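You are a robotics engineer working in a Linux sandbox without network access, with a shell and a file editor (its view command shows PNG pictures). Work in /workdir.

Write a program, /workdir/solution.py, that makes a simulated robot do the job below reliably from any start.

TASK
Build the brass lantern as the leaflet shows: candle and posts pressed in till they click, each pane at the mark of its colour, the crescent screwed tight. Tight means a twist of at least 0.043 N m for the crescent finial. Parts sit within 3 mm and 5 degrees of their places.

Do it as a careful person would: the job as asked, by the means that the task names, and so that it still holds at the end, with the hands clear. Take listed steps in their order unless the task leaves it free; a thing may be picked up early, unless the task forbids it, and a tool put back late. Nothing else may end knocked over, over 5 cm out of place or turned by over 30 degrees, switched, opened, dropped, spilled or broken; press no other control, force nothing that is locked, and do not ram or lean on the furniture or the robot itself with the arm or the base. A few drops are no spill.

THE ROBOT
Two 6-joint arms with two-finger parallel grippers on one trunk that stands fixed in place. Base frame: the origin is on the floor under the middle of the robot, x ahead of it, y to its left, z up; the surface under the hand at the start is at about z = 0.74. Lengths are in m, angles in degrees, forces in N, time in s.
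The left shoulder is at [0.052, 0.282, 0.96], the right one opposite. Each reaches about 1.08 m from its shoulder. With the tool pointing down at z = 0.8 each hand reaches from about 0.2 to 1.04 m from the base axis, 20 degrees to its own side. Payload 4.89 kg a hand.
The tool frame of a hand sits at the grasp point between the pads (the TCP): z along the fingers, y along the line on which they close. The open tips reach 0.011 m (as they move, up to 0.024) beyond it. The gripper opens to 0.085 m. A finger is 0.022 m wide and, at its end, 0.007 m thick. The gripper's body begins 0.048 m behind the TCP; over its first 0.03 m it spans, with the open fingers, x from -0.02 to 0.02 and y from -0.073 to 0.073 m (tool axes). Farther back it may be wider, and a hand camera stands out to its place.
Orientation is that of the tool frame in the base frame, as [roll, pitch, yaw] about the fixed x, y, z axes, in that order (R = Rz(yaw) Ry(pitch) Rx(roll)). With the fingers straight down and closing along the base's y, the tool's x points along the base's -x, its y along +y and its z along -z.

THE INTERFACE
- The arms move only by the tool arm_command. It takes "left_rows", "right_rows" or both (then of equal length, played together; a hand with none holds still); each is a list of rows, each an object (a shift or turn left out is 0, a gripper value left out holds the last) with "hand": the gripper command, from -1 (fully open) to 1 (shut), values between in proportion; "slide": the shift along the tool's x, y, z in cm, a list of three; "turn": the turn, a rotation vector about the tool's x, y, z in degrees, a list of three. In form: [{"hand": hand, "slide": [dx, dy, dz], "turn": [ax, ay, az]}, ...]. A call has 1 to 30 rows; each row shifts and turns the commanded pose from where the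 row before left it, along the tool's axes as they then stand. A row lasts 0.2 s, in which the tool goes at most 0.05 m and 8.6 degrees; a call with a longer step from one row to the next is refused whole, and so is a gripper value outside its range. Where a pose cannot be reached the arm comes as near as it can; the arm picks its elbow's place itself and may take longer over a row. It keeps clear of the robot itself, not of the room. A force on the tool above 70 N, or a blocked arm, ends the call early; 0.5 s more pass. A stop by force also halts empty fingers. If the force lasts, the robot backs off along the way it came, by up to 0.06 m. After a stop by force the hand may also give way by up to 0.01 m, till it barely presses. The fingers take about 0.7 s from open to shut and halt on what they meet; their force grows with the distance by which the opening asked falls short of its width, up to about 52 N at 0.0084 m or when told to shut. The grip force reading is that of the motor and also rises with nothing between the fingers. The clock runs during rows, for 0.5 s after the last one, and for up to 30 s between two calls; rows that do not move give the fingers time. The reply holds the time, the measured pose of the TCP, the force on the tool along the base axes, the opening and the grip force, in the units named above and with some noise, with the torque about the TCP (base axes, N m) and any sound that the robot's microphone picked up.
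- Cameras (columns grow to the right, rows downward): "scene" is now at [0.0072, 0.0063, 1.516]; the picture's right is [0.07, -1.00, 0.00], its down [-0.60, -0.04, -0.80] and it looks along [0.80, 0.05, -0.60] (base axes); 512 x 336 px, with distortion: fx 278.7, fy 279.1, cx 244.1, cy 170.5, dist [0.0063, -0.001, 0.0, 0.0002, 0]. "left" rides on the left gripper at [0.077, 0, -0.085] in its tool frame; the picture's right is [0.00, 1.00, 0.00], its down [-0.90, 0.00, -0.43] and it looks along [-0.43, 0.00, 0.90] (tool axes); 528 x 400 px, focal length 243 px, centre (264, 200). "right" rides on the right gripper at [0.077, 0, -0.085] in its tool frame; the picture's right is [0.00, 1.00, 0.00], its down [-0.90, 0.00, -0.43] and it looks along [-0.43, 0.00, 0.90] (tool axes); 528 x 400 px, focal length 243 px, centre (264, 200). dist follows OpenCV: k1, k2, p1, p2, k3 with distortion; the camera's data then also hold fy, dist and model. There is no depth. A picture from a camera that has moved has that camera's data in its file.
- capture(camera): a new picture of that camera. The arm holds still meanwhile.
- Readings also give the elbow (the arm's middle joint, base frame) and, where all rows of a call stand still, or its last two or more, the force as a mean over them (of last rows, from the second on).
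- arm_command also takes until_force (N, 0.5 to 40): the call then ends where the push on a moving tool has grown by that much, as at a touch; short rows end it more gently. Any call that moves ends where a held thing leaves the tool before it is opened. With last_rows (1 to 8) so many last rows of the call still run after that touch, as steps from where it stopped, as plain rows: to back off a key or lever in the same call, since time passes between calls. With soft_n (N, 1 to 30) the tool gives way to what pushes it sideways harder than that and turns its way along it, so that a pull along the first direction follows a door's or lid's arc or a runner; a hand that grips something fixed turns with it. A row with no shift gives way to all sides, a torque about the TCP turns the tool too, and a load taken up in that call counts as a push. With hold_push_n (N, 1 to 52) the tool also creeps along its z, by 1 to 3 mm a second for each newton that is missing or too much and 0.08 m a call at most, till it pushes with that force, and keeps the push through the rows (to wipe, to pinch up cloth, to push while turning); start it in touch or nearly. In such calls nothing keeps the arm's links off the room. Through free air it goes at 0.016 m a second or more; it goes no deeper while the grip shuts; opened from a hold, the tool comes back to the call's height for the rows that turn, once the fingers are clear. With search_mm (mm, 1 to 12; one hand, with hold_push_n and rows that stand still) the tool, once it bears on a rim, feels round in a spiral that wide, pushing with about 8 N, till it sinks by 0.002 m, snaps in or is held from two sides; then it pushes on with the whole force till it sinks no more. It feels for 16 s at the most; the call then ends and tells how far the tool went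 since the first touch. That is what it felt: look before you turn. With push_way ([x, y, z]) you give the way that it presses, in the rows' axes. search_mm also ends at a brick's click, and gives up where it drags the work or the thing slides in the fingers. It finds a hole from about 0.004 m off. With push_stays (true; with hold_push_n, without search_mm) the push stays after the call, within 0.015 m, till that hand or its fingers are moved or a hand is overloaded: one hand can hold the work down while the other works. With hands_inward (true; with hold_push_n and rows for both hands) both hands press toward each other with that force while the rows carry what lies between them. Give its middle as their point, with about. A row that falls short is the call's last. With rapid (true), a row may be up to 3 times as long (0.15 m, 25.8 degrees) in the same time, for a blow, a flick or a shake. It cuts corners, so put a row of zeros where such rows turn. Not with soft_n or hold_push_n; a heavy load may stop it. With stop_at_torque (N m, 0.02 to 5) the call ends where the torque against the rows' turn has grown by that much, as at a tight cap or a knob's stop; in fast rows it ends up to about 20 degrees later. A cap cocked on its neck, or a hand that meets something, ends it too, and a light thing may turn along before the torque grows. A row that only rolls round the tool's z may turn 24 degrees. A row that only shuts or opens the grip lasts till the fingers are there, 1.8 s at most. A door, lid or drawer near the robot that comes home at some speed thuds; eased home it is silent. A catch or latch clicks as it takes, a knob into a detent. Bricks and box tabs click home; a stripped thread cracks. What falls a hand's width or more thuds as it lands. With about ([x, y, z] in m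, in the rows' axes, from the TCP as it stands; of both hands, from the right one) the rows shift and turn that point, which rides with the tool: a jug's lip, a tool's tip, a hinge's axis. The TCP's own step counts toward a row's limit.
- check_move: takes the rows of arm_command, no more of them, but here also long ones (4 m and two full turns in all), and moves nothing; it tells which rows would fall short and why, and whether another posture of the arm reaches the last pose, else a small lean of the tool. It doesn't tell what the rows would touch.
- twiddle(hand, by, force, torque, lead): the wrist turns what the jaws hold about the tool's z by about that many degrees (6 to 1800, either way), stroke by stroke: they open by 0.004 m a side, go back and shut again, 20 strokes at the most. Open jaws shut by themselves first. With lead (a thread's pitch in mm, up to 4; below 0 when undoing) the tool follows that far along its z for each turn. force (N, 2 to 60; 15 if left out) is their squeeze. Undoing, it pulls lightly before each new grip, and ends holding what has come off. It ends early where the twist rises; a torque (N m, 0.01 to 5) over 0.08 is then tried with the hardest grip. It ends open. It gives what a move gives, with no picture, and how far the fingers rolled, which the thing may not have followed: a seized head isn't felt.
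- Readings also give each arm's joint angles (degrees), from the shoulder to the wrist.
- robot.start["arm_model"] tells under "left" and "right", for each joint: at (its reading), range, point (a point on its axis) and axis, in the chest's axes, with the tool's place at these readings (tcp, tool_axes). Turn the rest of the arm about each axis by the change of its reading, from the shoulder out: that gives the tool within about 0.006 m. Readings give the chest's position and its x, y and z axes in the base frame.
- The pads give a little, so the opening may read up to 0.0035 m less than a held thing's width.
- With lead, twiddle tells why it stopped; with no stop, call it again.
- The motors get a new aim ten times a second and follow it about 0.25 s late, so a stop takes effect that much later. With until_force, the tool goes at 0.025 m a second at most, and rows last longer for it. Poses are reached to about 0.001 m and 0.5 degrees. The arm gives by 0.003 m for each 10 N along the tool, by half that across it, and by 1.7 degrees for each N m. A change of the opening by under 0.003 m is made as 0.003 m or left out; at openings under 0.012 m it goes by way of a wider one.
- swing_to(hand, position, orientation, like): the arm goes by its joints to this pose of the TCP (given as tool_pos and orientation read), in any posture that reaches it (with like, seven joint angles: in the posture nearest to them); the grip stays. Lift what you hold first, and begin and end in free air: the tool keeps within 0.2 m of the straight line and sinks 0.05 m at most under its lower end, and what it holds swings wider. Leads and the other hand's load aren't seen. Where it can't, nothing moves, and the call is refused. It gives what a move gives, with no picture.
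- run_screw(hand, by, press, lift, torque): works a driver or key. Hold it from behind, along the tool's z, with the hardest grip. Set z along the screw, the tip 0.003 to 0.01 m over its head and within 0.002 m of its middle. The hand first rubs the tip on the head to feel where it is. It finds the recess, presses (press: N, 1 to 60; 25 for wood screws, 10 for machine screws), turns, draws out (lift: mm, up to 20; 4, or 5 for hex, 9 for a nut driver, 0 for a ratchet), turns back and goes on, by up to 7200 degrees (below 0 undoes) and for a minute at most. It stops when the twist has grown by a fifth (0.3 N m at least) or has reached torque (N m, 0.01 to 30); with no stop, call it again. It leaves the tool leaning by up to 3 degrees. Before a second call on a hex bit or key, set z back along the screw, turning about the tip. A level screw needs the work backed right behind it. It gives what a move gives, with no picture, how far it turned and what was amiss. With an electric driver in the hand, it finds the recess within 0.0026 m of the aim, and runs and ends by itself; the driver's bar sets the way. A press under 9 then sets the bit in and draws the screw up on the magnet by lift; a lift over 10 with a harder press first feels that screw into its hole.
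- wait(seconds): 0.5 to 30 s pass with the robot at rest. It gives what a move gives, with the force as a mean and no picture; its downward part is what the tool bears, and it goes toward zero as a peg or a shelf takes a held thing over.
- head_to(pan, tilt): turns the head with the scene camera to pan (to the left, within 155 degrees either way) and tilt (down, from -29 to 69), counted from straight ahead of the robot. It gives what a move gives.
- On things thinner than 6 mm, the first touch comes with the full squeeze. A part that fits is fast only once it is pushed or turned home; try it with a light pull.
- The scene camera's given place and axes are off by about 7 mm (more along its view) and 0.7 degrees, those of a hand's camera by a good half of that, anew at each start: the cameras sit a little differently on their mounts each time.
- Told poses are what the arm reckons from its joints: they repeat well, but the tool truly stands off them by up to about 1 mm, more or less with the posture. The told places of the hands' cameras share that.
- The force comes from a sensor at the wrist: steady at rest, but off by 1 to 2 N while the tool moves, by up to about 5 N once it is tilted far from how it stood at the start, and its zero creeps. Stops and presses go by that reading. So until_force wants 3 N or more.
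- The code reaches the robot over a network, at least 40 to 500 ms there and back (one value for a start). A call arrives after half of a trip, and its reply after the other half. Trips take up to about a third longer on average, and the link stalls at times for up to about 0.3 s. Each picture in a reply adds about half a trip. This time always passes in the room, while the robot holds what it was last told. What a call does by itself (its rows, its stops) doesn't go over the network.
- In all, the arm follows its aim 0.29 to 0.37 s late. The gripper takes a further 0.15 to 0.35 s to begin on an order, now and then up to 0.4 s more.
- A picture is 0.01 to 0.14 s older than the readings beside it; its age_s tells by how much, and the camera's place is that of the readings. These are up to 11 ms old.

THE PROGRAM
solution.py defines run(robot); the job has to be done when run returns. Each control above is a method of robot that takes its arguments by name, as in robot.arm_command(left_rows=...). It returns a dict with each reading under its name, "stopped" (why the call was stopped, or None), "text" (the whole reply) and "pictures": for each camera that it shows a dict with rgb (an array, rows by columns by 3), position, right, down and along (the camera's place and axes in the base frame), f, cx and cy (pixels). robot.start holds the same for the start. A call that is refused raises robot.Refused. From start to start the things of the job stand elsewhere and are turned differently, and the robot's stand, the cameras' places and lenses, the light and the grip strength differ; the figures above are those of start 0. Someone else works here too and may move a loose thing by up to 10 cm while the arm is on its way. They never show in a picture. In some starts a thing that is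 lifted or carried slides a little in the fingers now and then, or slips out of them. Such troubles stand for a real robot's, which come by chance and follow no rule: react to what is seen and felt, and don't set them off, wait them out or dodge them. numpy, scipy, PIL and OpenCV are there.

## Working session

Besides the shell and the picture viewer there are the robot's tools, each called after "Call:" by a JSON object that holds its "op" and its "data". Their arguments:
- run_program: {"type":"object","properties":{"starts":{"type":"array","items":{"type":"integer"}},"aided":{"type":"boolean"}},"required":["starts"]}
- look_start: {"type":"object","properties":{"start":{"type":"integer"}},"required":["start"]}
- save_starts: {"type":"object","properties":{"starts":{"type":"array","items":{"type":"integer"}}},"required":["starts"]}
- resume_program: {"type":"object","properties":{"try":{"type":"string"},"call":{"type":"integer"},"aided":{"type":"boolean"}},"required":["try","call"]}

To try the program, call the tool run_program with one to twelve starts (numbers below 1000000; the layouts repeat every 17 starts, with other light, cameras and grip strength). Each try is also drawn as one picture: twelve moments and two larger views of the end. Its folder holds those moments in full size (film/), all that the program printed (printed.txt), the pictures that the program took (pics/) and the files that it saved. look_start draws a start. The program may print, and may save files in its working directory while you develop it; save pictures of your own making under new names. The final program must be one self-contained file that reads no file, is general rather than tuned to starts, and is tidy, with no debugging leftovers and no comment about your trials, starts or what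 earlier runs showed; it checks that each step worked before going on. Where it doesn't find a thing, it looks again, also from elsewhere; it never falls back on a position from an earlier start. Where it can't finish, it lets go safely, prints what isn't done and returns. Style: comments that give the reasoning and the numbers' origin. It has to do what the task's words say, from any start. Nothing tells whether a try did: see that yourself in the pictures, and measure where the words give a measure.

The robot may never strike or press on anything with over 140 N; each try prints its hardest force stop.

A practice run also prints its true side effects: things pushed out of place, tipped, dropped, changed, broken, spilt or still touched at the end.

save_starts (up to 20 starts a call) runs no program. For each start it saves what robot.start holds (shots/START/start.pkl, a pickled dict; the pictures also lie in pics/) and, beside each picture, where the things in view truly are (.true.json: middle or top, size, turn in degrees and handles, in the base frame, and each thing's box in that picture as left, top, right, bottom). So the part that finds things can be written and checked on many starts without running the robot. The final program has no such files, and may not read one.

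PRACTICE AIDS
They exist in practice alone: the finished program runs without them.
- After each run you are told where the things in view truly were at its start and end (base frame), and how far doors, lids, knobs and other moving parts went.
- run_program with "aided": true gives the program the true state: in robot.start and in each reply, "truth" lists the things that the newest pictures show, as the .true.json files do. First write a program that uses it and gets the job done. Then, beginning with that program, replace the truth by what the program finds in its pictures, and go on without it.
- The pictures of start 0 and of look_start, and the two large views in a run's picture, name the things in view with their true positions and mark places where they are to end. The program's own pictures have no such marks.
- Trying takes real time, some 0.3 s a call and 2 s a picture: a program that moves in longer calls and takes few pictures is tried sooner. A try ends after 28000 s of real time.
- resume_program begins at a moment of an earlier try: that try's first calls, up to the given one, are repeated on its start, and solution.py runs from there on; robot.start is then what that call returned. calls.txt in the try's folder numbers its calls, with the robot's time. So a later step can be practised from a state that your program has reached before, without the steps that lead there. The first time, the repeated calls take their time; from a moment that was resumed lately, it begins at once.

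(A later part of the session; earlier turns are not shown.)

```bash
cd /workdir; cat src/b_robot.py src/c_vision.py
```

```text
# ---------------------------------------------------------------------------------------------
# The arms as geometry. Link lengths and joint ranges are those of robot.start["arm_model"].
# ---------------------------------------------------------------------------------------------

UPPER_ARM, FOREARM, WRIST_OFFSET, WRIST_LINK, TOOL_LENGTH = 0.425, 0.392, 0.134, 0.1, 0.2418
# Narrower than the joints' ranges: short of the stretched elbow and of the wrist's singular line.
JOINT_LOW = np.array([-60, -60, 12, -55, 20, -170])
JOINT_HIGH = np.array([70, 105, 150, 200, 160, 170])
FULL_OPENING = 0.085


def shoulder(side):
    """side is 1 for the right arm and -1 for the left."""
    return np.array([0.06, -0.42 * side, 0.96])


def joints_for(side, tool):
    """The joint angles for a tool pose with the elbow up, or None if it is out of reach."""
    along = tool[:3, 2]
    wrist = tool[:3, 3] - TOOL_LENGTH * along - shoulder(side)
    heading = np.arctan2(wrist[1], wrist[0]) - side * np.arcsin(min(1, WRIST_OFFSET / np.hypot(*wrist[:2])))
    ahead = np.array([np.cos(heading), np.sin(heading), 0])
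    across = np.array([-ahead[1], ahead[0], 0])
    link = np.array([-along[2] * across[1], along[2] * across[0], along @ ahead])
    link /= np.linalg.norm(link) + 1e-12
    out, up = (wrist - WRIST_LINK * link) @ ahead, wrist[2] - WRIST_LINK * link[2]
    bend = (out ** 2 + up ** 2 - UPPER_ARM ** 2 - FOREARM ** 2) / (2 * UPPER_ARM * FOREARM)
    elbow = np.arccos(np.clip(bend, -1, 1))
    lift = np.arctan2(out, up) - np.arctan2(FOREARM * np.sin(elbow), UPPER_ARM + FOREARM * np.cos(elbow))
    return np.degrees([side * heading, lift, elbow, lift + elbow + np.arctan2(link[2], link @ ahead),
                       np.arccos(np.clip(side * along @ across, -1, 1)),
                       side * np.arctan2(link @ tool[:3, 1], -link @ tool[:3, 0])])


def within_reach(joints):
    return bool(np.all(joints > JOINT_LOW) and np.all(joints < JOINT_HIGH))


def skeleton(side, joints):
    """The tool's pose and the arm's links, each as (one end, other end, radius)."""
    heading, lift, elbow, pitch, swing, roll = np.radians(joints) * [side, 1, 1, 1, 1, side]
    ahead = np.array([np.cos(heading), np.sin(heading), 0])
    across = np.array([-ahead[1], ahead[0], 0])
    inward = side * across
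    bend = shoulder(side) + UPPER_ARM * (np.sin(lift) * ahead + np.cos(lift) * UP)
    end = bend + FOREARM * (np.sin(lift + elbow) * ahead + np.cos(lift + elbow) * UP)
    slope = pitch - lift - elbow
    link = np.cos(slope) * ahead + np.sin(slope) * UP
    knuckle = end + WRIST_OFFSET * inward
    wrist = knuckle + WRIST_LINK * link
    along = np.cos(swing) * inward + np.sin(swing) * (np.sin(slope) * ahead - np.cos(slope) * UP)
    x = -np.cos(roll) * link - np.sin(roll) * np.cross(along, link)
    tool = pose(wrist + TOOL_LENGTH * along, np.c_[x, np.cross(along, x), along])
    # The radii and the housings that stand out past the joints are judged from pictures of the arm.
    return tool, [(shoulder(side) + 0.138 * inward, bend + 0.138 * inward, 0.06),
                  (bend + 0.16 * inward, bend, 0.062), (bend, end, 0.045),
                  (end - 0.025 * inward, knuckle, 0.045), (knuckle - 0.025 * link, wrist, 0.045),
                  (wrist - 0.025 * along, wrist + 0.11 * along, 0.043)]


def tip_reach(opening):
    """How far the fingertips stand beyond the TCP: they swing forward as the jaws shut (felt on the table)."""
    return np.interp(opening, [0.01, 0.036, 0.06, 0.085], [0.0244, 0.0229, 0.0187, 0.0106])


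def packed(xs, ys, zs, radius):
    """Balls (x, y, z, radius) that fill a box."""
    rows = [np.linspace(min(ends) + radius, max(ends) - radius, int(np.ceil(np.ptp(ends) / radius / 1.2 - 0.66)))
            for ends in (xs, ys, zs)]
    return [(x, y, z, radius) for x in rows[0] for y in rows[1] for z in rows[2]]


@lru_cache(None)
def gripper_balls(opening_mm):
    """The gripper in its tool frame: the task's sizes, completed from pictures of one hand by the other."""
    tip, pad = tip_reach(opening_mm * MM) / MM, opening_mm / 2
    finger = packed((-11, 11), (pad, pad + 7), (tip - 38, tip), 3.5)
    finger += [(x, y, tip, 0) for x in (-11, 11) for y in (pad, pad + 7)]
    finger += packed((-11, 11), (pad + 4, pad + 13), (tip - 38, tip - 6.5), 4.5)
    finger += packed((-19, 19), (pad, pad + 30), (-60, tip - 37), 8)
    finger += packed((-20, 20), (25, 66 + 0.085 * opening_mm), (-100, tip - 55), 12)
    balls = finger + [(x, -y, z, r) for x, y, z, r in finger] + packed((-20, 20), (-38, 38), (-95, -48), 13)
    balls += [(0, 0, -118, 40)] + packed((35, 102), (-22, 22), (-122, -86), 12) + packed((-60, -30), (-20, 20), (-127, -81), 12)
    return np.array(balls) * MM


def hand_balls(tool, opening):
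    balls = gripper_balls(round(opening / MM))
    return np.c_[carry(tool, balls[:, :3]), balls[:, 3]]


def arm_balls(side, joints, opening):
    """The tool's pose and the whole arm as balls."""
    tool, links = skeleton(side, joints)
    balls = [hand_balls(tool, opening)]
    for start, end, radius in links:
        share = np.linspace(0, 1, int(np.linalg.norm(end - start) / 0.035) + 2)[:, None]
        balls.append(np.c_[start + share * (end - start), np.full(len(share), radius)])
    return tool, np.vstack(balls)


def gap_between(one, other, enough):
    """The least gap between two sets of balls, if it is under enough."""
    def near(balls, others):
        low, high = (others[:, :3] - others[:, 3:]).min(0), (others[:, :3] + others[:, 3:]).max(0)
        return balls[np.all((balls[:, :3] + balls[:, 3:] > low - enough) & (balls[:, :3] - balls[:, 3:] < high + enough), 1)]

    one, other = near(one, other), near(other, one)
    return (cdist(one[:, :3], other[:, :3]) - one[:, 3:] - other[:, 3]).min(initial=enough)


# ---------------------------------------------------------------------------------------------
# Seeing: colours, outlines, and fitting the solids to them
# ---------------------------------------------------------------------------------------------

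FOCAL, CENTRE = 243.0, np.array([264.0, 200.0])  # the hand cameras, from the task
MOUNT = shift(0.077, 0, -0.085) @ turn("y", -25.5) @ turn("z", 90)  # camera axes: right, down, along


def ramp(value, none, full):
    return np.clip((value - none) / (full - none), 0, 1)


def hues(rgb):
    """Log ratios red to green and blue to green, which shade hardly changes. The 8 calms dark pixels."""
    logs = np.log(rgb + np.float32(8))
    return logs[..., 0] - logs[..., 1], logs[..., 2] - logs[..., 1]


class Eye:
    """What is particular to one hand camera: how it sits on the tool and its colour cast."""

    def __init__(self, rgb):
        self.mount = MOUNT
        u, v = hues(rgb.astype(np.float32))
        cloth = (u + v < -0.25) & (u < -0.05) & (v < 0) & (rgb[..., 1] > 40)
        self.cloth_hue = (np.median(u[cloth]), np.median(v[cloth])) if cloth.mean() > 0.05 else (-0.22, -0.21)

    def likeness(self, rgb):
        """For each pixel and stuff, 0 to 1. Hues count from the cloth's, which takes the colour cast out:
        grey then lies at (0.22, 0.2), wood near (0.5, -0.2), brass from (0.3, -0.2) to (0.7, -2)."""
        u, v = hues(rgb)
        u, v, light = u - self.cloth_hue[0], v - self.cloth_hue[1], rgb.max(-1)
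        warm, lit = u - v, ramp(light, 25, 45)
        cloth = (ramp(abs(warm), 0.3, 0.15) * ramp(u + v, 0.36, 0.24) * ramp(u + v, -0.9, -0.6)
                 * ramp(light, 10, 22) * ramp(light, 215, 190))
        red = ramp(u + 0.4 * v, 0.5, 0.75) * lit
        green = ramp(u + v, -0.35, -0.6) * ramp(u, 0.15, -0.05) * lit
        blue = ramp(v, 0.3, 0.48) * lit
        yellow = ramp(warm, 0.25, 0.55) * ramp(u, -0.05, 0.15) * (1 - 0.8 * red)
        woody = ramp(u + 0.4 * v, 0.26, 0.36) * ramp(v, -1.2, -0.8)
        brass = np.maximum(yellow * (1 - 0.7 * woody), 0.8 * ramp(light, 220, 245) * (1 - woody))  # it may glare white
        white = ramp(u, 0.1, 0.18) * ramp(warm, 0.6, 0.4) * ramp(light, 45, 80) * (1 - blue)
        return np.stack([cloth, brass, yellow * woody, white, red, green, blue, np.max([red, green, blue], 0)]).astype(np.float32)


def sample(image, pixels):
    """The image at fractional pixels (an array ... x 2 with two leading axes); 0 outside."""
    return cv2.remap(image, np.ascontiguousarray(pixels, np.float32), None, cv2.INTER_LINEAR)


def viewpoint(point, heading, tilt, distance):
    """The tool pose whose camera looks at a point; the tool is tilted from straight down toward the heading."""
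    return (shift(*point) @ turn("z", heading) @ turn("y", -tilt) @ DOWN
            @ shift(*-carry(MOUNT, [0, 0, distance])))


class Sight:
    """What a camera would see from a tool pose, given the robot's bulk."""

    SIZE = np.array([528, 400])

    def __init__(self, eye, tool, balls):
        self.eye, self.tool, self.balls = eye, tool, balls
        self.robot_depth = self._robot_depth()

    @property
    def camera(self):
        return self.tool @ self.eye.mount

    def _robot_depth(self):
        depth = np.full(self.SIZE[::-1], np.inf, np.float32)
        centres = carry(inverse(self.camera), self.balls[:, :3])
        for k in np.argsort(-centres[:, 2]):
            centre, radius = centres[k], self.balls[k, 3] + 1.5 * MM
            if centre[2] > 1.3 * radius:
                scale = FOCAL / centre[2]
                stretch = np.linalg.norm(centre) / centre[2]
                cv2.ellipse(depth, (tuple(centre[:2] * scale + CENTRE), (2 * radius * scale * stretch, 2 * radius * scale),
                                    np.degrees(np.arctan2(centre[1], centre[0]))), float(centre[2] - radius), -1)
        return depth

    def project(self, points, camera=None):
        """Pixels and depths of points in the base frame."""
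        local = carry(inverse(self.camera if camera is None else camera), points)
        return local[..., :2] / np.maximum(local[..., 2:], 1e-3) * FOCAL + CENTRE, local[..., 2]

    def shows(self, pixels, depth, border=4):
        """Whether points lie in the picture and in front of the robot."""
        index = np.clip(pixels, 0, self.SIZE - 1).astype(int)
        inside = np.all((pixels > border) & (pixels < self.SIZE - 1 - border), -1) & (depth > 0.05)
        return inside & (self.robot_depth[index[..., 1], index[..., 0]] > depth)

    def uncovered(self, things):
        """A mask of the pixels that none of the things takes up."""
        mask = np.ones(self.SIZE[::-1], np.uint8)
        for thing in things:
            for corners in thing.shape.pieces:
                pixels, depth = self.project(carry(thing.frame, corners))
                if depth.min() > 0.03:
                    cv2.fillConvexPoly(mask, cv2.convexHull(pixels.round().astype(np.int32)), 0)
        return mask

    def cast(self, things, pixels, camera=None):
        """Depth, stuff and index of the first of the things at each pixel."""
        camera = self.camera if camera is None else camera
        rays = np.c_[(pixels - CENTRE) / FOCAL, np.ones(len(pixels))]
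        depth, stuff, owner = np.full(len(rays), np.inf), np.full(len(rays), CLOTH), np.full(len(rays), -1)
        for index, thing in enumerate(things):
            local = inverse(thing.frame) @ camera
            hit, hit_stuff = thing.shape.cast(local[:3, 3], rays @ local[:3, :3].T)
            first = hit < depth
            depth[first], stuff[first], owner[first] = hit[first], hit_stuff[first], index
        return depth, stuff, owner


class View(Sight):
    """A sight with its picture."""

    def __init__(self, eye, tool, balls, rgb):
        super().__init__(eye, tool, balls)
        rgb = cv2.GaussianBlur(rgb.astype(np.float32), (0, 0), 0.6)
        self.like = eye.likeness(rgb)
        self.light = rgb.mean(-1)
        # Shiny brass is full of light and dark bands, so edges are taken mostly from the colour.
        self.tone = rgb - 0.8 * self.light[..., None]

    def likeness_at(self, points, things=()):
        """The likeness to each stuff (columns) at those points that the robot and the things don't hide."""
        pixels, depth = self.project(points)
        seen = self.shows(pixels, depth) & (self.cast(things, pixels)[0] > depth - 6 * MM) & (depth < 0.55)
        index = pixels[seen].round().astype(int)
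        return self.like[:, index[:, 1], index[:, 0]].T

    def belies(self, thing):
        """Whether bare cloth shows where the thing should be."""
        like = self.likeness_at(carry(thing.frame, thing.shape.core))
        return len(like) > 0.5 * len(thing.shape.core) and like[:, CLOTH].mean() > 0.45


class Outline:
    """Points on a thing's edges at which this view should show a change of stuff."""

    def __init__(self, view, camera, thing, things):
        shape, local = thing.shape, inverse(thing.frame) @ camera
        start, end, one, other = shape.edges.transpose(1, 0, 2)
        facing = [((local[:3, 3] - start) * normal).sum(1) > 0 for normal in (one, other)]
        rim = facing[0] != facing[1]
        start, end, outward, stuff = start[rim], end[rim], (one + other)[rim], shape.stuffs[shape.edge_piece[rim]]

        def project(points):
            return view.project(points, local)

        # One point to every 3 pixels; the golden ratio spreads the remainders over short edges.
        lengths = np.minimum(np.linalg.norm(project(end)[0] - project(start)[0], axis=1), 300)
        counts = (lengths / 3 + np.arange(len(lengths)) * 0.618 % 1).astype(int)
        edge = np.repeat(np.arange(len(counts)), counts)
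        share = (np.arange(len(edge)) - (np.cumsum(counts) - counts)[edge] + 0.5) / counts[edge]
        points = start[edge] + share[:, None] * (end - start)[edge]
        pixels, depth = project(points)
        run = project(points + 0.01 * (end - start)[edge])[0] - pixels
        normals = run[:, ::-1] * [1, -1] / (np.linalg.norm(run, axis=1, keepdims=True) + 1e-12)
        normals *= np.sign(((project(points + 1e-4 * outward[edge])[0] - pixels) * normals).sum(1))[:, None]
        keep = view.shows(pixels + 2 * normals, depth) & view.shows(pixels - 2 * normals, depth)
        points, pixels, depth, normals, stuff = points[keep], pixels[keep], depth[keep], normals[keep], stuff[edge][keep]
        probes = np.vstack([pixels + offset * normals for offset in (-1.2, 0.3, 1.8)])
        hit, hit_stuff, owner = (a.reshape(3, -1) for a in view.cast(things, probes, camera))
        keep = ((owner[0] == things.index(thing)) & (hit_stuff[0] == stuff) & (hit[1] > depth - 3 * MM)
                & (hit_stuff[1] != stuff) & (hit_stuff[2] != stuff) & (hit[2] > depth - 12 * MM))
        self.thing, self.points, self.pixels, self.normals = thing, points[keep], pixels[keep], normals[keep]
        self.inside, self.outside = stuff[keep], hit_stuff[2][keep]

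    def slopes(self, camera, pivot):
        """Where the points show now, and how they move along their normals with a step of the pivot or the camera."""
        world = carry(self.thing.frame, self.points)
        local = carry(inverse(camera), world)
        slope = FOCAL / local[:, 2:] * np.c_[self.normals, -(self.normals * local[:, :2]).sum(1) / local[:, 2]]
        own = slope @ camera[:3, :3].T @ pivot[:3, :3]
        return (local[:, :2] / local[:, 2:] * FOCAL + CENTRE, np.c_[own, np.cross(carry(inverse(pivot), world), own)],
                -np.c_[slope, np.cross(local, slope)])

    def scan(self, view, span):
        """Along each point's normal: offsets (pixels), the colour change there, and how well it suits the edge."""
        offsets = np.arange(-span - 1.5, span + 1.6, 0.5)
        pixels = self.pixels[:, None] + offsets[:, None] * self.normals[:, None]
        tone, light = sample(view.tone, pixels), sample(view.light, pixels)
        like = np.array([sample(layer, pixels) for layer in view.like])
        rows = np.arange(len(pixels))
        inside, outside = like[self.inside, rows], like[self.outside, rows]
        outside = np.maximum(outside, 0.6 * (1 - inside))  # the room, the robot or a shadow may lie behind
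        change = np.linalg.norm(tone[:, 5:-1] - tone[:, 1:-5], axis=-1)
        contrast = np.tanh(change / (0.3 * light[:, 3:-3] + 10))
        return offsets[3:-3], change, contrast * (0.15 + 0.85 * inside[:, :-6]) * (0.15 + 0.85 * outside[:, 6:])


def best_slide(scans, normals, span):
    """The shift in the picture that lays the most points on suitable edges."""
    offsets, suit = scans[0][0], np.vstack([scan[2] for scan in scans])
    steps = np.arange(-int(span), int(span) + 1)
    slides = np.array([(a, b) for a in steps for b in steps if np.hypot(a, b) <= span])
    index = ((slides @ normals.T - offsets[0]) * 2).round().astype(int).clip(0, len(offsets) - 1)
    score = suit[np.arange(len(normals)), index].sum(1)
    return slides[np.argmax(score * (1 - 0.2 * (slides ** 2).sum(1) / span ** 2))]


def pick_edges(scan, expected, width):
    """The best edge near the expected offset for each point, to a fraction of a pixel, and its weight."""
    offsets, change, suit = scan
    best = (suit * np.exp(-0.5 * ((offsets - expected[:, None]) / width) ** 2)).argmax(1)
    near = change * (abs(offsets - offsets[best][:, None]) < 1.6)
    peak = np.maximum(near - 0.6 * near.max(1, keepdims=True), 0) + 1e-9 * (near > 0)
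    return peak @ offsets / (peak.sum(1) + 1e-12), ramp(suit[np.arange(len(best)), best], 0.12, 0.5)


class Guess:
    """Things that move as one, and by how much they may be off: mm along and degrees about the axes of a pivot."""

    def __init__(self, things, spread, pivot=None):
        self.things, self.frames = things, [thing.frame for thing in things]
        self.pivot = shift(*things[0].middle) if pivot is None else pivot
        self.spread = np.r_[np.array(spread[:3]) * MM, np.radians(spread[3:])] + 1e-6
        self.points = 0  # after a fit: how many outline points should show,
        self.support = 0.0  # and which share of them lies on an edge

    def place(self, step):
        move = nudged(self.pivot, step) @ inverse(self.pivot)
        for thing, frame in zip(self.things, self.frames):
            thing.frame = move @ frame

    def undo(self):
        self.place(np.zeros(6))


def fit(guesses, views, things, span=8, mount_spread=(0, 0), view_spread=None):
    """Moves the guesses until their outlines lie on the pictures' edges (robust least squares).

    span is how far off they may appear, in pixels. With mount_spread (mm, degrees) the cameras' seats are
    fitted too. view_spread gives for each view by how many mm its told pose may be off."""
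    def spread(mm, degrees):
        return np.repeat([mm * MM, np.radians(degrees)], 3) + 1e-6

    eyes = list(dict.fromkeys(view.eye for view in views))
    mounts = [eye.mount for eye in eyes]
    view_spread = [0.5] * len(views) if view_spread is None else view_spread
    spreads = np.array([guess.spread for guess in guesses] + [spread(*mount_spread)] * len(eyes)
                       + [spread(mm, 0.1 * mm) for mm in view_spread])
    steps = np.zeros_like(spreads)

    def camera(v):
        e = eyes.index(views[v].eye)
        return nudged(views[v].tool @ nudged(mounts[e], steps[len(guesses) + e]), steps[v - len(views)])

    for stage, width in enumerate((3, 2, 1.3, 1)):
        reach = span if stage == 0 else span / 2 if stage == 1 else 0
        matches = []
        for g, guess in enumerate(guesses):
            for v, view in enumerate(views):
                outlines = [Outline(view, camera(v), thing, things) for thing in guess.things]
                outlines = [outline for outline in outlines if len(outline.points)]
                if not outlines:
                    continue
                scans = [outline.scan(view, np.ceil(reach + 2 * width)) for outline in outlines]
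                normals = np.vstack([outline.normals for outline in outlines])
                slide = best_slide(scans, normals, reach) if reach and len(normals) > 15 else np.zeros(2)
                for outline, scan in zip(outlines, scans):
                    offset, weight = pick_edges(scan, outline.normals @ slide, width)
                    matches.append((g, v, outline, outline.pixels + offset[:, None] * outline.normals, weight))
        for softness in (4 * width, width, 0.6 * width, 0.6 * width):
            hessian = np.diag(spreads.ravel() ** -2.0)
            gradient = steps.ravel() * spreads.ravel() ** -2.0
            tally = np.zeros((len(guesses), 2))
            for g, v, outline, found, weight in matches:
                pixels, by_thing, by_camera = outline.slopes(camera(v), nudged(guesses[g].pivot, steps[g]))
                miss = ((pixels - found) * outline.normals).sum(1)
                jacobian = np.c_[by_thing, by_camera, by_camera]
                blocks = [g, len(guesses) + eyes.index(views[v].eye), len(steps) - len(views) + v]
                columns = (6 * np.array(blocks)[:, None] + np.arange(6)).ravel()
                trust = weight / (1 + (miss / softness) ** 2)  # one point counts as good to about a pixel
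                hessian[np.ix_(columns, columns)] += jacobian.T @ (jacobian * trust[:, None])
                gradient[columns] += jacobian.T @ (miss * trust)
                tally[g] += len(miss), weight @ ramp(abs(miss), 1.8, 0.8)
            steps -= np.linalg.solve(hessian, gradient).reshape(-1, 6)
            for guess, step in zip(guesses, steps):
                guess.place(step)
    for guess, (points, agreeing) in zip(guesses, tally):
        guess.points, guess.support = int(points), agreeing / max(points, 1)
    if mount_spread[0]:
        for e, eye in enumerate(eyes):
            eye.mount = nudged(mounts[e], steps[len(guesses) + e])


def evidence(sight, thing, things):
    """What a picture from here would tell of a thing's pose: its share of a fit's normal equations."""
    slopes = Outline(sight, sight.camera, thing, things).slopes(sight.camera, thing.frame)[1]
    return slopes.T @ slopes


def vagueness(known, thing):
    """By how many mm a thing's foot stays in doubt, given the sum of the evidence."""
    variance = np.diag(np.linalg.inv(known + np.diag(np.repeat([3 * MM, np.radians(4)], 3) ** -2.0)))
    rim = 0 if thing.period == ROUND else thing.shape.corners[:, 0].max()
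    return np.sqrt(variance @ np.array([1, 1, 0.5, 0.03, 0.03, rim]) ** 2) / MM


class TableMap:
    """The views laid over the table at chosen heights. A surface looks alike in all views at its own height,
    and a place is empty if any view sees the cloth through it."""

    CELL, LAYER, PAD = 3 * MM, 8 * MM, 50
    XS, YS = np.arange(0.45, 1.3, CELL), np.arange(-0.7, 0.7, CELL)  # all that the arms can reach

    def __init__(self, views, known):
        self.views, self.known, self.layers = views, known, {}
        self.free = [view.uncovered(known) for view in views]

    def layer(self, level):
        """Each stuff's mean likeness over the views; for the cloth the greatest."""
        if level not in self.layers:
            points = np.stack(np.broadcast_arrays(self.XS[:, None], self.YS, TABLE + level * self.LAYER), -1)
            total, count = np.zeros((len(STUFFS), *points.shape[:2]), np.float32), 0
            for view, free in zip(self.views, self.free):
                pixels, depth = view.project(points)
                shown = view.shows(pixels, depth) & (depth < 0.65) & (sample(free, pixels) > 0)
                pixels[~shown] = -9
                like = np.array([sample(layer, pixels) for layer in view.like])
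                total[CLOTH] = np.maximum(total[CLOTH], like[CLOTH])
                total[1:] += like[1:]
                count = count + shown
            total[1:] /= np.maximum(count, min(2, len(self.views)))
            self.layers[level] = np.pad(total, ((0, 0), (self.PAD,) * 2, (self.PAD,) * 2))
        return self.layers[level]

    def bare(self):
        """The cells where cloth was seen."""
        return self.layer(0)[CLOTH, self.PAD:-self.PAD, self.PAD:-self.PAD] > 0.5

    def distance_to_edge(self):
        """For each cell, how far it lies inside the table's edge."""
        cloth = cv2.morphologyEx(self.bare().astype(np.uint8), cv2.MORPH_OPEN, np.ones((9, 9)))
        top = cv2.fillConvexPoly(np.zeros_like(cloth), cv2.convexHull(cv2.findNonZero(cloth)), 1)
        return cv2.distanceTransform(np.pad(top, 1), cv2.DIST_L2, 5)[1:-1, 1:-1] * self.CELL

    def backdrop(self, things):
        """Points on a fence round all at the back that is neither cloth nor a part: the leaflet and the wall.
        The leaflet is an A3 card that leans back by 15 degrees or more."""
        other = ~self.bare() & (self.distance_to(things) > 0.03) & (self.XS[:, None] > 0.95)
        other = cv2.morphologyEx(other.astype(np.uint8), cv2.MORPH_OPEN, np.ones((15, 15)))
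        i, j = np.nonzero(other > cv2.erode(other, np.ones((3, 3))))
        return np.vstack([np.c_[self.XS[i] + 0.27 * up, self.YS[j], np.full(len(i), TABLE + up)]
                          for up in np.arange(0, 0.3, 0.01)])

    def distance_to(self, things):
        """For each cell, how far it lies from the nearest of the things, seen from above."""
        free = np.ones((len(self.XS), len(self.YS)), np.uint8)
        for thing in things:
            cells = ((carry(thing.frame, thing.shape.skin)[:, :2] - [self.XS[0], self.YS[0]]) / self.CELL).round().astype(int)
            free[cells[:, 0].clip(0, len(self.XS) - 1), cells[:, 1].clip(0, len(self.YS) - 1)] = 0
        return cv2.distanceTransform(free, cv2.DIST_L2, 5) * self.CELL

    def search(self, layout, period):
        """The best few (score, pose on the table) for a layout, a list of (shape, pose over the table).
        period is the turn after which it looks the same."""
        probes, yaws = self._probes(layout), np.arange(0, period, 6 if layout[0][0].radius > 0.04 else 12)
        scores = np.ones((len(yaws), len(self.XS), len(self.YS)), np.float32)
        scores[:, self.distance_to(self.known) < 6 * MM] = 0
        for yaw, score in zip(yaws, scores):
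            for stuff, points in probes.items():
                cells = (carry(turn("z", yaw), points) / [self.CELL, self.CELL, self.LAYER]).round().astype(int)
                total = sum(self.layer(level)[stuff, i + self.PAD:, j + self.PAD:][:len(self.XS), :len(self.YS)]
                            for i, j, level in cells)
                score *= (total / len(cells)) ** (2 if stuff == CLOTH else 1 / (len(probes) - 1))
        peaks = []
        for _ in range(6):
            k, i, j = np.unravel_index(scores.argmax(), scores.shape)
            peaks.append((scores[k, i, j], on_table(self.XS[i], self.YS[j], yaws[k])))
            # The map tells a turn badly, so other turns at the same place stay in the running.
            alike = abs((yaws - yaws[k] + period / 2) % period - period / 2) < 17
            scores[alike, max(i - 8, 0):i + 9, max(j - 8, 0):j + 9] = 0
        return [(score, spot) for score, spot in peaks if score > max(0.1, 0.6 * peaks[0][0])]

    @staticmethod
    def _probes(layout):
        """For each stuff, some points of it that show from above; for the cloth, a margin round the layout."""
        pick = np.random.default_rng(0)
        skin = np.vstack([carry(frame, shape.skin) for shape, frame in layout])
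        points, stuffs = [], []
        for yaw in range(0, 360, 60):
            origin = carry(turn("z", yaw), [0.25, 0, 0.4])
            rays = pick.choice(skin, 300) - origin
            hits = [shape.cast(carry(inverse(frame), origin), rays @ frame[:3, :3]) for shape, frame in layout]
            depth, stuff = np.array(hits).transpose(1, 0, 2)
            first = (depth.argmin(0), np.arange(len(rays)))
            met = np.isfinite(depth[first])
            points.append(origin + rays[met] * depth[first][met, None])
            stuffs.append(stuff[first][met].astype(int))
        points, stuffs = np.vstack(points), np.concatenate(stuffs)
        probes = {stuff: pick.choice(points[stuffs == stuff], 50) for stuff in set(stuffs) if (stuffs == stuff).mean() > 0.02}
        around = pick.uniform(skin.min(0) - 0.015, skin.max(0) + 0.015, (4000, 3)) * [1, 1, 0]
        distance = cKDTree(skin[:, :2]).query(around[:, :2])[0]
        return {**probes, CLOTH: around[(distance > 7 * MM) & (distance < 15 * MM)][:50]}
```

```bash
cd /workdir; cat src/d_cell.py src/e_finder.py
```

```text
# ---------------------------------------------------------------------------------------------
# Moving: what to keep clear of, a way round it, and the calls to the robot
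# ---------------------------------------------------------------------------------------------

ROOMY = 0.04  # a gap that leaves nothing to wish for
TIGHT = 0.008  # the least gap on a journey: the arm follows late and cuts corners a little
ROW_SLIDE, ROW_TURN = 0.045, 8.0  # just under the most that a row may take
ABOVE_ALL = TABLE + 0.135  # no loose part stands higher than a post in its rack
GIVE_ALONG, GIVE_ACROSS = 0.3 * MM, 0.15 * MM  # how far the arm gives for each N, from the task
NOTHING = np.zeros((0, 3))
STILL = [{}] * 3  # rows after which the force is told as a mean


class NoWay(Trouble):
    """No clear way was found, and nothing has moved."""


class Arm:
    def __init__(self, name, side, start):
        self.name, self.side, self.eye = name, side, Eye(start["pictures"][name]["rgb"])
        self.home = shift(0.55, -0.34 * side, 1.02) @ DOWN  # out of the other's way and above all things
        self.other = None
        self.load = self.in_hand = None  # the thing that it holds, and its pose in the tool frame
        self.read(start)

    def read(self, reply):
        axes = Rotation.from_euler("xyz", reply[self.name + "_orientation"], degrees=True).as_matrix()
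        self.tool, self.opening = pose(reply[self.name + "_tool_pos"], axes), reply[self.name + "_width"]
        self.force, self.torque = np.array(reply[self.name + "_ft_force"]), np.array(reply[self.name + "_ft_torque"])
        self.joints = joints_for(self.side, self.tool)
        if self.load:
            self.load.frame = self.tool @ self.in_hand

    def hold(self, thing):
        self.load, self.in_hand, thing.on = thing, inverse(self.tool) @ thing.frame, None

    def reaches(self, tool):
        return within_reach(joints_for(self.side, tool))

    def balls(self, tool=None, opening=None):
        return arm_balls(self.side, self.joints if tool is None else joints_for(self.side, tool), opening or self.opening)[1]

    def cargo(self):
        """Points on the load, in the tool frame."""
        return carry(self.in_hand, self.load.shape.coarse_skin) if self.load else NOTHING

    def effort(self, tool):
        """Roughly how far it is to a pose, in m; a turn of the wrist takes as long as 0.3 m for each radian."""
        turns = np.radians(joints_for(self.side, tool) - self.joints)[3:]
        return np.hypot(np.linalg.norm(tool[:3, 3] - self.tool[:3, 3]), 0.3 * np.linalg.norm(turns))


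def padded(balls):
    """The bigger a ball, the less exactly it follows the arm."""
    return np.c_[balls[:, :3], balls[:, 3] + 0.2 * np.maximum(balls[:, 3] - 4.5 * MM, 0)]


class Space:
    """What one arm has to keep clear of: table, room, things, and the other arm if its balls are given."""

    def __init__(self, cell, arm, spared=(), beside=None):
        things = [thing for thing in cell.things if thing is not arm.load and thing not in spared]
        self.tree = cKDTree(np.vstack([cell.backdrop] + [carry(thing.frame, thing.shape.skin) for thing in things]))
        self.arm, self.floor, self.beside = arm, cell.floor, None if beside is None else padded(beside)
        now = padded(arm.balls())
        self.width = max(cell.half_width, (abs(now[:, 1]) + now[:, 3]).max())

    def gap(self, joints, opening, cargo=NOTHING):
        """The least gap round the arm and its cargo, up to ROOMY."""
        tool, balls = arm_balls(self.arm.side, joints, opening)
        balls = np.vstack([padded(balls), np.c_[carry(tool, cargo), np.full(len(cargo), MM)]])
        centres, radii = balls[:, :3], balls[:, 3]
        gaps = [ROOMY, (centres[:, 2] - radii)[centres[:, 0] > 0.25].min(initial=9) - self.floor,
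                self.width + TIGHT - (abs(centres[:, 1]) + radii).max()]
        for some in (radii < 0.02, radii >= 0.02):
            distance = self.tree.query(centres[some], distance_upper_bound=ROOMY + radii[some].max())[0]
            gaps.append((distance - radii[some]).min())
        if self.beside is not None:
            gaps.append(gap_between(balls, self.beside, ROOMY))
        return min(gaps)

    def gap_at(self, tools, opening, cargo=NOTHING):
        """The least gap over some tool poses; far below zero if one is out of reach."""
        postures = [joints_for(self.arm.side, tool) for tool in tools]
        return min(self.gap(joints, opening, cargo) for joints in postures) if all(map(within_reach, postures)) else -1


def line(start, end, pace, turn_pace=ROW_TURN):
    """Poses along the straight line after start, no farther apart than the paces."""
    distance, angle = apart(start, end)
    count, step = int(max(distance / pace, angle / turn_pace)) + 1, step_between(start, end)
    return [nudged(start, step * (k + 1) / count) for k in range(count)]


def waypoints(arm, goal, scatter):
    """Joint angles by way of which a journey may go: above, behind and beside its ends, and some at random."""
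    tools, dice = [arm.home], np.random.default_rng(0)
    for end in (arm.tool, goal):
        inward = (shoulder(arm.side) - end[:3, 3]) * [1, 1, 0]
        inward /= np.linalg.norm(inward)
        for rise in (0.04, 0.11, 0.2):
            raised = (shift(*(rise * UP + pull * inward)) @ end for pull in np.arange(0, 0.2, 0.02))
            tools.append(next(filter(arm.reaches, raised), end))
        tools += [end @ shift(z=-0.08), shift(*(0.03 * UP + 0.13 * inward)) @ end, pose(arm.home[:3, 3], end[:3, :3])]
        tools += [nudged(shift(z=0.08) @ end, dice.normal(0, [0.08] * 3 + [0.3] * 3)) for _ in range(scatter)]
    return [joints_for(arm.side, tool) for tool in tools if arm.reaches(tool)]


def route(space, goal, scatter):
    """Tool poses along a short and roomy way to the goal, or None. The legs are straight in the joints' angles,
    so they stay within reach; they are tested only as the search (A*) comes to need them."""
    arm, opening, cargo = space.arm, space.arm.opening, space.arm.cargo()
    nodes = [arm.joints, joints_for(arm.side, goal)]
    ends = [(tool, space.gap(joints, opening, cargo)) for tool, joints in zip((arm.tool, goal), nodes)]
    if not arm.reaches(goal) or ends[1][1] < 0:
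        return None
    nodes += [joints for joints in waypoints(arm, goal, scatter) if space.gap(joints, opening, cargo) > TIGHT]

    def between(a, b, share):
        return nodes[a] + share * (nodes[b] - nodes[a])

    @lru_cache(None)
    def length(a, b):
        tools = [skeleton(arm.side, between(a, b, share))[0] for share in np.linspace(0, 1, 4)]
        return 1e-6 + sum(np.hypot(far, 0.3 * np.radians(angle)) for far, angle in map(apart, tools, tools[1:]))

    def walk(a, b):
        """A leg's cost and poses. The steps are no longer than the gap, so nothing is missed and tight spots are slow."""
        share, cost, tools, gap = 0, length(a, b), [], space.gap(nodes[a], opening, cargo)
        while share < 1:
            step = max(gap, 5 * MM)
            share = min(share + step / length(a, b), 1)
            tools.append(skeleton(arm.side, between(a, b, share))[0])
            gap = space.gap(between(a, b, share), opening, cargo)
            if gap < min(TIGHT, *(at_end - 1.5 * MM + 0.1 * apart(end, tools[-1])[0] for end, at_end in ends)):
                return None
            cost += 5 * step * (1 - gap / ROOMY) ** 2
        return cost, tools

    queue, ways = [(0, 0, 0, 0, [])], {}
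    while queue:
        _, cost, a, b, tools = heapq.heappop(queue)
        if b in ways:
            continue
        if tools is None:
            leg = walk(a, b)
            if leg:
                heapq.heappush(queue, (cost + leg[0] + length(b, 1), cost + leg[0], a, b, leg[1]))
            continue
        ways[b] = ways[a] + ways[a][-1:] + tools if b else []  # with a pause at each corner
        if b == 1:
            return ways[b]
        for c in set(range(len(nodes))) - set(ways):
            heapq.heappush(queue, (cost + 0.05 + length(b, c) + length(c, 1), cost + 0.05, b, c, None))
    return None


class Cell:
    """The robot and what is known of the things round it."""

    def __init__(self, robot):
        self.robot = robot
        self.arms = left, right = Arm("left", -1, robot.start), Arm("right", 1, robot.start)
        left.other, right.other = right, left
        self.things, self.heard = [], []
        # Until the table has been seen: stay above all parts and short of the leaflet and the side wall.
        self.floor, self.half_width = ABOVE_ALL, 0.59
        self.backdrop = np.array([(1.07 + 0.27 * up, y, TABLE + up)
                                  for y, up in product(np.arange(-0.5, 0.5, 0.01), np.arange(0, 0.3, 0.01))])

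    def group(self, thing):
        """A thing with all that stands in it."""
        return [thing] + [other for other in self.things if other.on is thing]

    def holder(self, thing):
        return next((arm for arm in self.arms if arm.load is thing), None)

    def view(self, arm, reply):
        return View(arm.eye, arm.tool, np.vstack([arm.balls(), arm.other.balls()]), reply["pictures"][arm.name]["rgb"])

    def look(self, arm):
        """A new picture. Any thing on the table that it belies is marked for a search."""
        view = self.view(arm, self.robot.capture(camera=arm.name))
        for thing in self.things:
            if not thing.on and not self.holder(thing) and view.belies(thing):
                thing.doubted = True
        return view

    def command(self, arm, rows, **options):
        """Plays rows, and tells whether one of the stops in the options ended them."""
        for first in range(0, len(rows), 30):
            reply = self.robot.arm_command(**{arm.name + "_rows": rows[first:first + 30]}, **options)
            self.heard.append(reply.get("heard") or "")
            for either in self.arms:
                either.read(reply)
            if reply["stopped"]:
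                break
        for either in self.arms:
            if either.load and either.opening < 2 * MM:
                thing, either.load = either.load, None
                thing.frame, thing.doubted = on_table(*thing.middle[:2], 0) @ thing.kind.rests[0], True
                raise Trouble(f"the {thing.name} slipped out of the {either.name} hand")
        if reply["stopped"] and not options:
            for thing in self.things:
                thing.doubted |= not thing.on and not self.holder(thing)
            raise Trouble(f"the {arm.name} arm was stopped: {reply['stopped']}")
        return bool(reply["stopped"])

    def follow(self, arm, tools, settle=False, **options):
        """Moves through tool poses, reckoned from the measured pose so that errors don't add up."""
        rows, last = [], arm.tool
        for tool in tools:
            for ahead in line(last, tool, ROW_SLIDE):
                step, last = step_between(last, ahead), ahead
                rows.append({"slide": (100 * step[:3]).tolist(), "turn": np.degrees(step[3:]).tolist()})
        return self.command(arm, rows + (STILL if settle else []), **options)

    def glide(self, arm, goal, pace=0.012, **options):
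        return self.follow(arm, line(arm.tool, goal, pace, ROW_TURN * pace / ROW_SLIDE * 2), **options)

    def trim(self, arm, goal, point):
        """Brings a point of the tool frame within 0.3 mm of its goal; friction leaves a move short by up to 1 mm."""
        for _ in range(3):
            if np.linalg.norm(carry(arm.tool, point) - carry(goal, point)) > 0.3 * MM:
                self.glide(arm, goal)

    def jaws(self, arm, opening):
        self.command(arm, [{"hand": 1 - 2 * opening / FULL_OPENING}])

    def go(self, arm, goal, scatter=0):
        way = route(Space(self, arm, beside=arm.other.balls()), goal, scatter)
        if way:
            self.follow(arm, way)
            if apart(arm.tool, goal)[0] > 0.01:
                raise Trouble(f"the {arm.name} arm fell short of its goal")
        return bool(way)

    def park(self, arm):
        return apart(arm.tool, arm.home)[0] < 0.01 or self.go(arm, arm.home) or self.go(arm, arm.home, 20)

    def travel(self, arm, goal, opening=None):
        """Goes round all things to a pose, with the other arm moved aside if need be, and sets the empty jaws."""
        if opening and opening < arm.opening - 3 * MM:
            self.jaws(arm, opening)
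        if not self.go(arm, goal):
            if not arm.other.load:
                self.park(arm.other)
            if not self.go(arm, goal) and not self.go(arm, goal, 20):
                raise NoWay(f"there is no clear way for the {arm.name} arm")
        if opening and opening > arm.opening + 3 * MM:
            self.jaws(arm, opening)


# ---------------------------------------------------------------------------------------------
# Finding the things
# ---------------------------------------------------------------------------------------------

# (x, y, heading, tilt, distance) of views that show the right half of the table from several sides.
TOUR = [(0.68, -0.2, 20, -10, 0.42), (0.85, -0.25, -50, 5, 0.42), (0.98, -0.3, 0, 10, 0.38),
        (0.82, -0.25, 10, 0, 0.42), (0.85, -0.15, 55, 15, 0.4), (0.82, -0.1, 100, 0, 0.42)]
SECOND_TOUR = [(0.62, -0.05, 80, -15, 0.42), (0.65, -0.38, 0, -15, 0.42), (0.9, -0.45, -20, 5, 0.38),
               (1.0, -0.3, 35, 15, 0.36), (1.0, -0.05, 20, 15, 0.34), (0.85, -0.1, -30, -5, 0.36)]
# Shares of an outline that lie on edges: a solid in its place has 0.6 to 0.9, a misplaced one mostly under 0.3.
SURE, SUPPORTED = 0.56, 0.45


class Finder:
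    def __init__(self, cell):
        self.cell = cell
        self.base = Thing("base")
        post_rack, pane_rack = Thing("post rack"), Thing("pane rack")
        self.posts = [Thing("post", hole, post_rack) for hole in POST_HOLES]
        self.panes = [Thing("pane", groove, pane_rack) for groove in PANE_GROOVES]
        self.loose = {name: Thing(name) for name in ("crown", "dome", "candle", "finial")}
        cell.things = [self.base, post_rack, pane_rack, *self.loose.values(), *self.posts, *self.panes]
        for thing in cell.things:
            thing.doubted = not thing.on
        self.marks = self.room = None

    def views_from(self, arm, stations):
        """Pictures from those stations (point, heading, tilt, distance) to which there is a way."""
        views, space = [], Space(self.cell, arm)
        for point, heading, tilt, distance in stations:
            tool = viewpoint(point, heading * arm.side, tilt, distance)
            if not arm.load and space.gap_at([tool], FULL_OPENING) > TIGHT:
                with suppress(NoWay):
                    self.cell.travel(arm, tool, FULL_OPENING)
                    views.append(self.cell.look(arm))
        return views

    def tour(self, stations):
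        views = []
        for arm in self.cell.arms:
            if not arm.other.load:
                self.cell.park(arm.other)
            views += self.views_from(arm, [((x, y * arm.side, TABLE), *rest) for x, y, *rest in stations])
        return views

    def known(self):
        return [thing for thing in self.cell.things if not thing.doubted and not (thing.on and thing.on.doubted)]

    def doubted(self):
        return [thing for thing in self.cell.things if thing.doubted]

    def settle(self, thing, views, spread, span=6):
        """Fits a thing, with all that stands in it, to the nearest views, and tells how well it suits them."""
        views = sorted(views, key=lambda view: -view.shows(*view.project(thing.middle[None])).sum()
                       + np.linalg.norm(view.camera[:3, 3] - thing.middle))[:7]
        group = self.cell.group(thing)
        guess = Guess(group, spread)
        fit([guess], views, list(dict.fromkeys(self.known() + group)), span, view_spread=[1] * len(views))
        return guess.support * (guess.points > 40)

    def search(self, thing, views, table_map, enough):
        """Looks for a thing all over the table, in each way that it can rest. Unless the best find has enough
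        support the thing stays doubted, but is left there for a closer look."""
        group, trials = self.cell.group(thing), [(0, 0, thing.frame)]
        local = [inverse(thing.frame) @ member.frame for member in group]

        def put(frame):
            for member, within in zip(group, local):
                member.frame = frame @ within

        for rest in thing.kind.rests:
            layout = [(member.shape, rest @ within) for member, within in zip(group, local)]
            for score, spot in table_map.search(layout, thing.period if lean_of(rest) < 1 else 360):
                put(spot @ rest)
                support = self.settle(thing, views, (6, 6, 0, 0, 0, 8))
                trials.append((score * support ** 2, support, thing.frame))
        _, support, frame = max(trials, key=lambda trial: trial[0])
        thing.doubted = support < enough
        put(frame)

    def close_looks(self):
        """Pictures from several sides of the places where the doubted things are thought to be."""
        views = []
        for thing in self.doubted():
            point = (*thing.middle[:2], TABLE)
            stations = [(point, heading, tilt, 0.33) for heading, tilt in ((-35, 0), (15, 15), (75, 0), (40, 25))]
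            for arm in sorted(self.cell.arms, key=lambda arm: arm.side * point[1]):
                seen = self.views_from(arm, stations)
                views += seen
                if len(seen) > 2:
                    break
        return views

    def survey(self):
        """Finds all things, and reads the colours of the marks and panes."""
        cell = self.cell
        views = [cell.view(arm, cell.robot.start) for arm in cell.arms]
        for stations in (TOUR, None, SECOND_TOUR, None):
            views += self.tour(stations) if stations else self.close_looks()
            # Big things first: they show how the cameras sit, which sharpens the map for the small ones.
            for names in (("base",), ("post rack", "pane rack", "crown", "dome"), ("candle", "finial")):
                table_map = TableMap(views, self.known())
                for thing in self.doubted():
                    if thing.name in names:
                        self.search(thing, views, table_map, SURE if stations else SUPPORTED)
                guesses = [Guess(cell.group(thing), (4, 4, 0, 0, 0, 3)) for thing in self.known() if not thing.on]
                if guesses:
                    fit(guesses, views, self.known(), 6, mount_spread=(3, 0.4))
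            if not self.doubted() and self.read_colours(views):
                self.room = table_map
                cell.floor, cell.backdrop = TABLE, table_map.backdrop(cell.things)
                # The table reaches well beyond the parts, and the side wall stands beyond the table.
                cell.half_width = max(cell.half_width, 0.22 - min(thing.middle[1] for thing in cell.things))
                return
        missing = ", ".join(thing.name for thing in self.doubted())
        raise Trouble(f"not found: {missing}" if missing else "the panes' colours don't match the marks")

    def read_colours(self, views):
        def colour(frame, ys, zs):
            points = carry(frame, [(0, y * MM, z * MM) for y, z in product(ys, zs)])
            like = np.vstack([view.likeness_at(points, self.cell.things) for view in views])
            return RED + int(like[:, RED:BLUE + 1].sum(0).argmax())

        marks = [colour(self.base.frame @ turn("z", 30 + 60 * side) @ shift(59.7 * MM), range(-12, 13, 4), [27.8])
                 for side in range(6)]
        colours = [colour(pane.frame @ turn("z", 90), (-10, 0, 10), range(35, 90, 10)) for pane in self.panes]
        if sorted(marks) != sorted(colours):
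            return False
        self.marks, self.base.shape, self.base.period = marks, base_shape(tuple(marks)), 360
        for pane, stuff in zip(self.panes, colours):
            pane.colour, pane.shape = stuff, pane_shape(stuff)
        return True

    def calibrate(self):
        """Measures how each camera sits on its hand. Near and far views from several sides tell a shift from a turn."""
        for arm in self.cell.arms:
            stations = [(-50, -12, 0.2), (0, -5, 0.33), (30, 20, 0.2), (110, -12, 0.2), (70, 0, 0.28)]
            views = self.views_from(arm, [(self.base.middle, *station) for station in stations])
            if len(views) > 2 and not self.base.doubted:
                fit([Guess([self.base], (4, 4, 0, 0, 0, 3))], views, self.known(), 8, (3, 0.4), [0.3] * len(views))

    def clear_doubts(self):
        """Looks for what may have moved or fallen: round where it was, and then all over the table."""
        cell = self.cell
        if not self.doubted():
            return
        for arm in cell.arms:
            if padded(arm.balls())[:, 2].min() < ABOVE_ALL + 0.03 and not arm.load:
                cell.park(arm)
        cell.floor, views = ABOVE_ALL, []
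        try:
            for stations in (None, None, TOUR, None, SECOND_TOUR, None):
                enough = SUPPORTED if views and not stations else SURE
                views += self.tour(stations) if stations else self.close_looks()
                for thing in self.doubted() if views else ():
                    thing.doubted = self.settle(thing, views, (3, 3, 0, 0, 0, 3)) < SURE
                for thing in self.doubted() if views else ():
                    thing.on = None
                    self.search(thing, views, TableMap(views, self.known()), enough)
                if not self.doubted():
                    return
        finally:
            cell.floor = TABLE
        raise Trouble("not found: " + ", ".join(thing.name for thing in self.doubted()))

    def clear_spots(self, thing, wanted):
        """Places on the table for a thing, best first: away from the others and the edge, near the wanted one."""
        others = [other for other in self.cell.things if other not in self.cell.group(thing)]
        room, xs, ys = self.room, *np.meshgrid(TableMap.XS, TableMap.YS, indexing="ij")
        to_any = room.distance_to(others)
        to_tall = room.distance_to([other for other in others if other.middle[2] > TABLE + 0.03])
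        cost = (2 * np.maximum(0.14 - to_any, 0) + np.maximum(0.19 - to_tall, 0) + np.maximum(0.21 - room.distance_to_edge(), 0)
                + 0.25 * np.hypot(xs - wanted[0], ys - wanted[1]))
        cost[(to_any < thing.shape.radius + 0.012) | (room.distance_to_edge() < 0.11)] = np.inf
        xs, ys, cost = (layer[::7, ::7].ravel() for layer in (xs, ys, cost))
        return [(xs[k], ys[k]) for k in np.argsort(cost) if np.isfinite(cost[k])]
```

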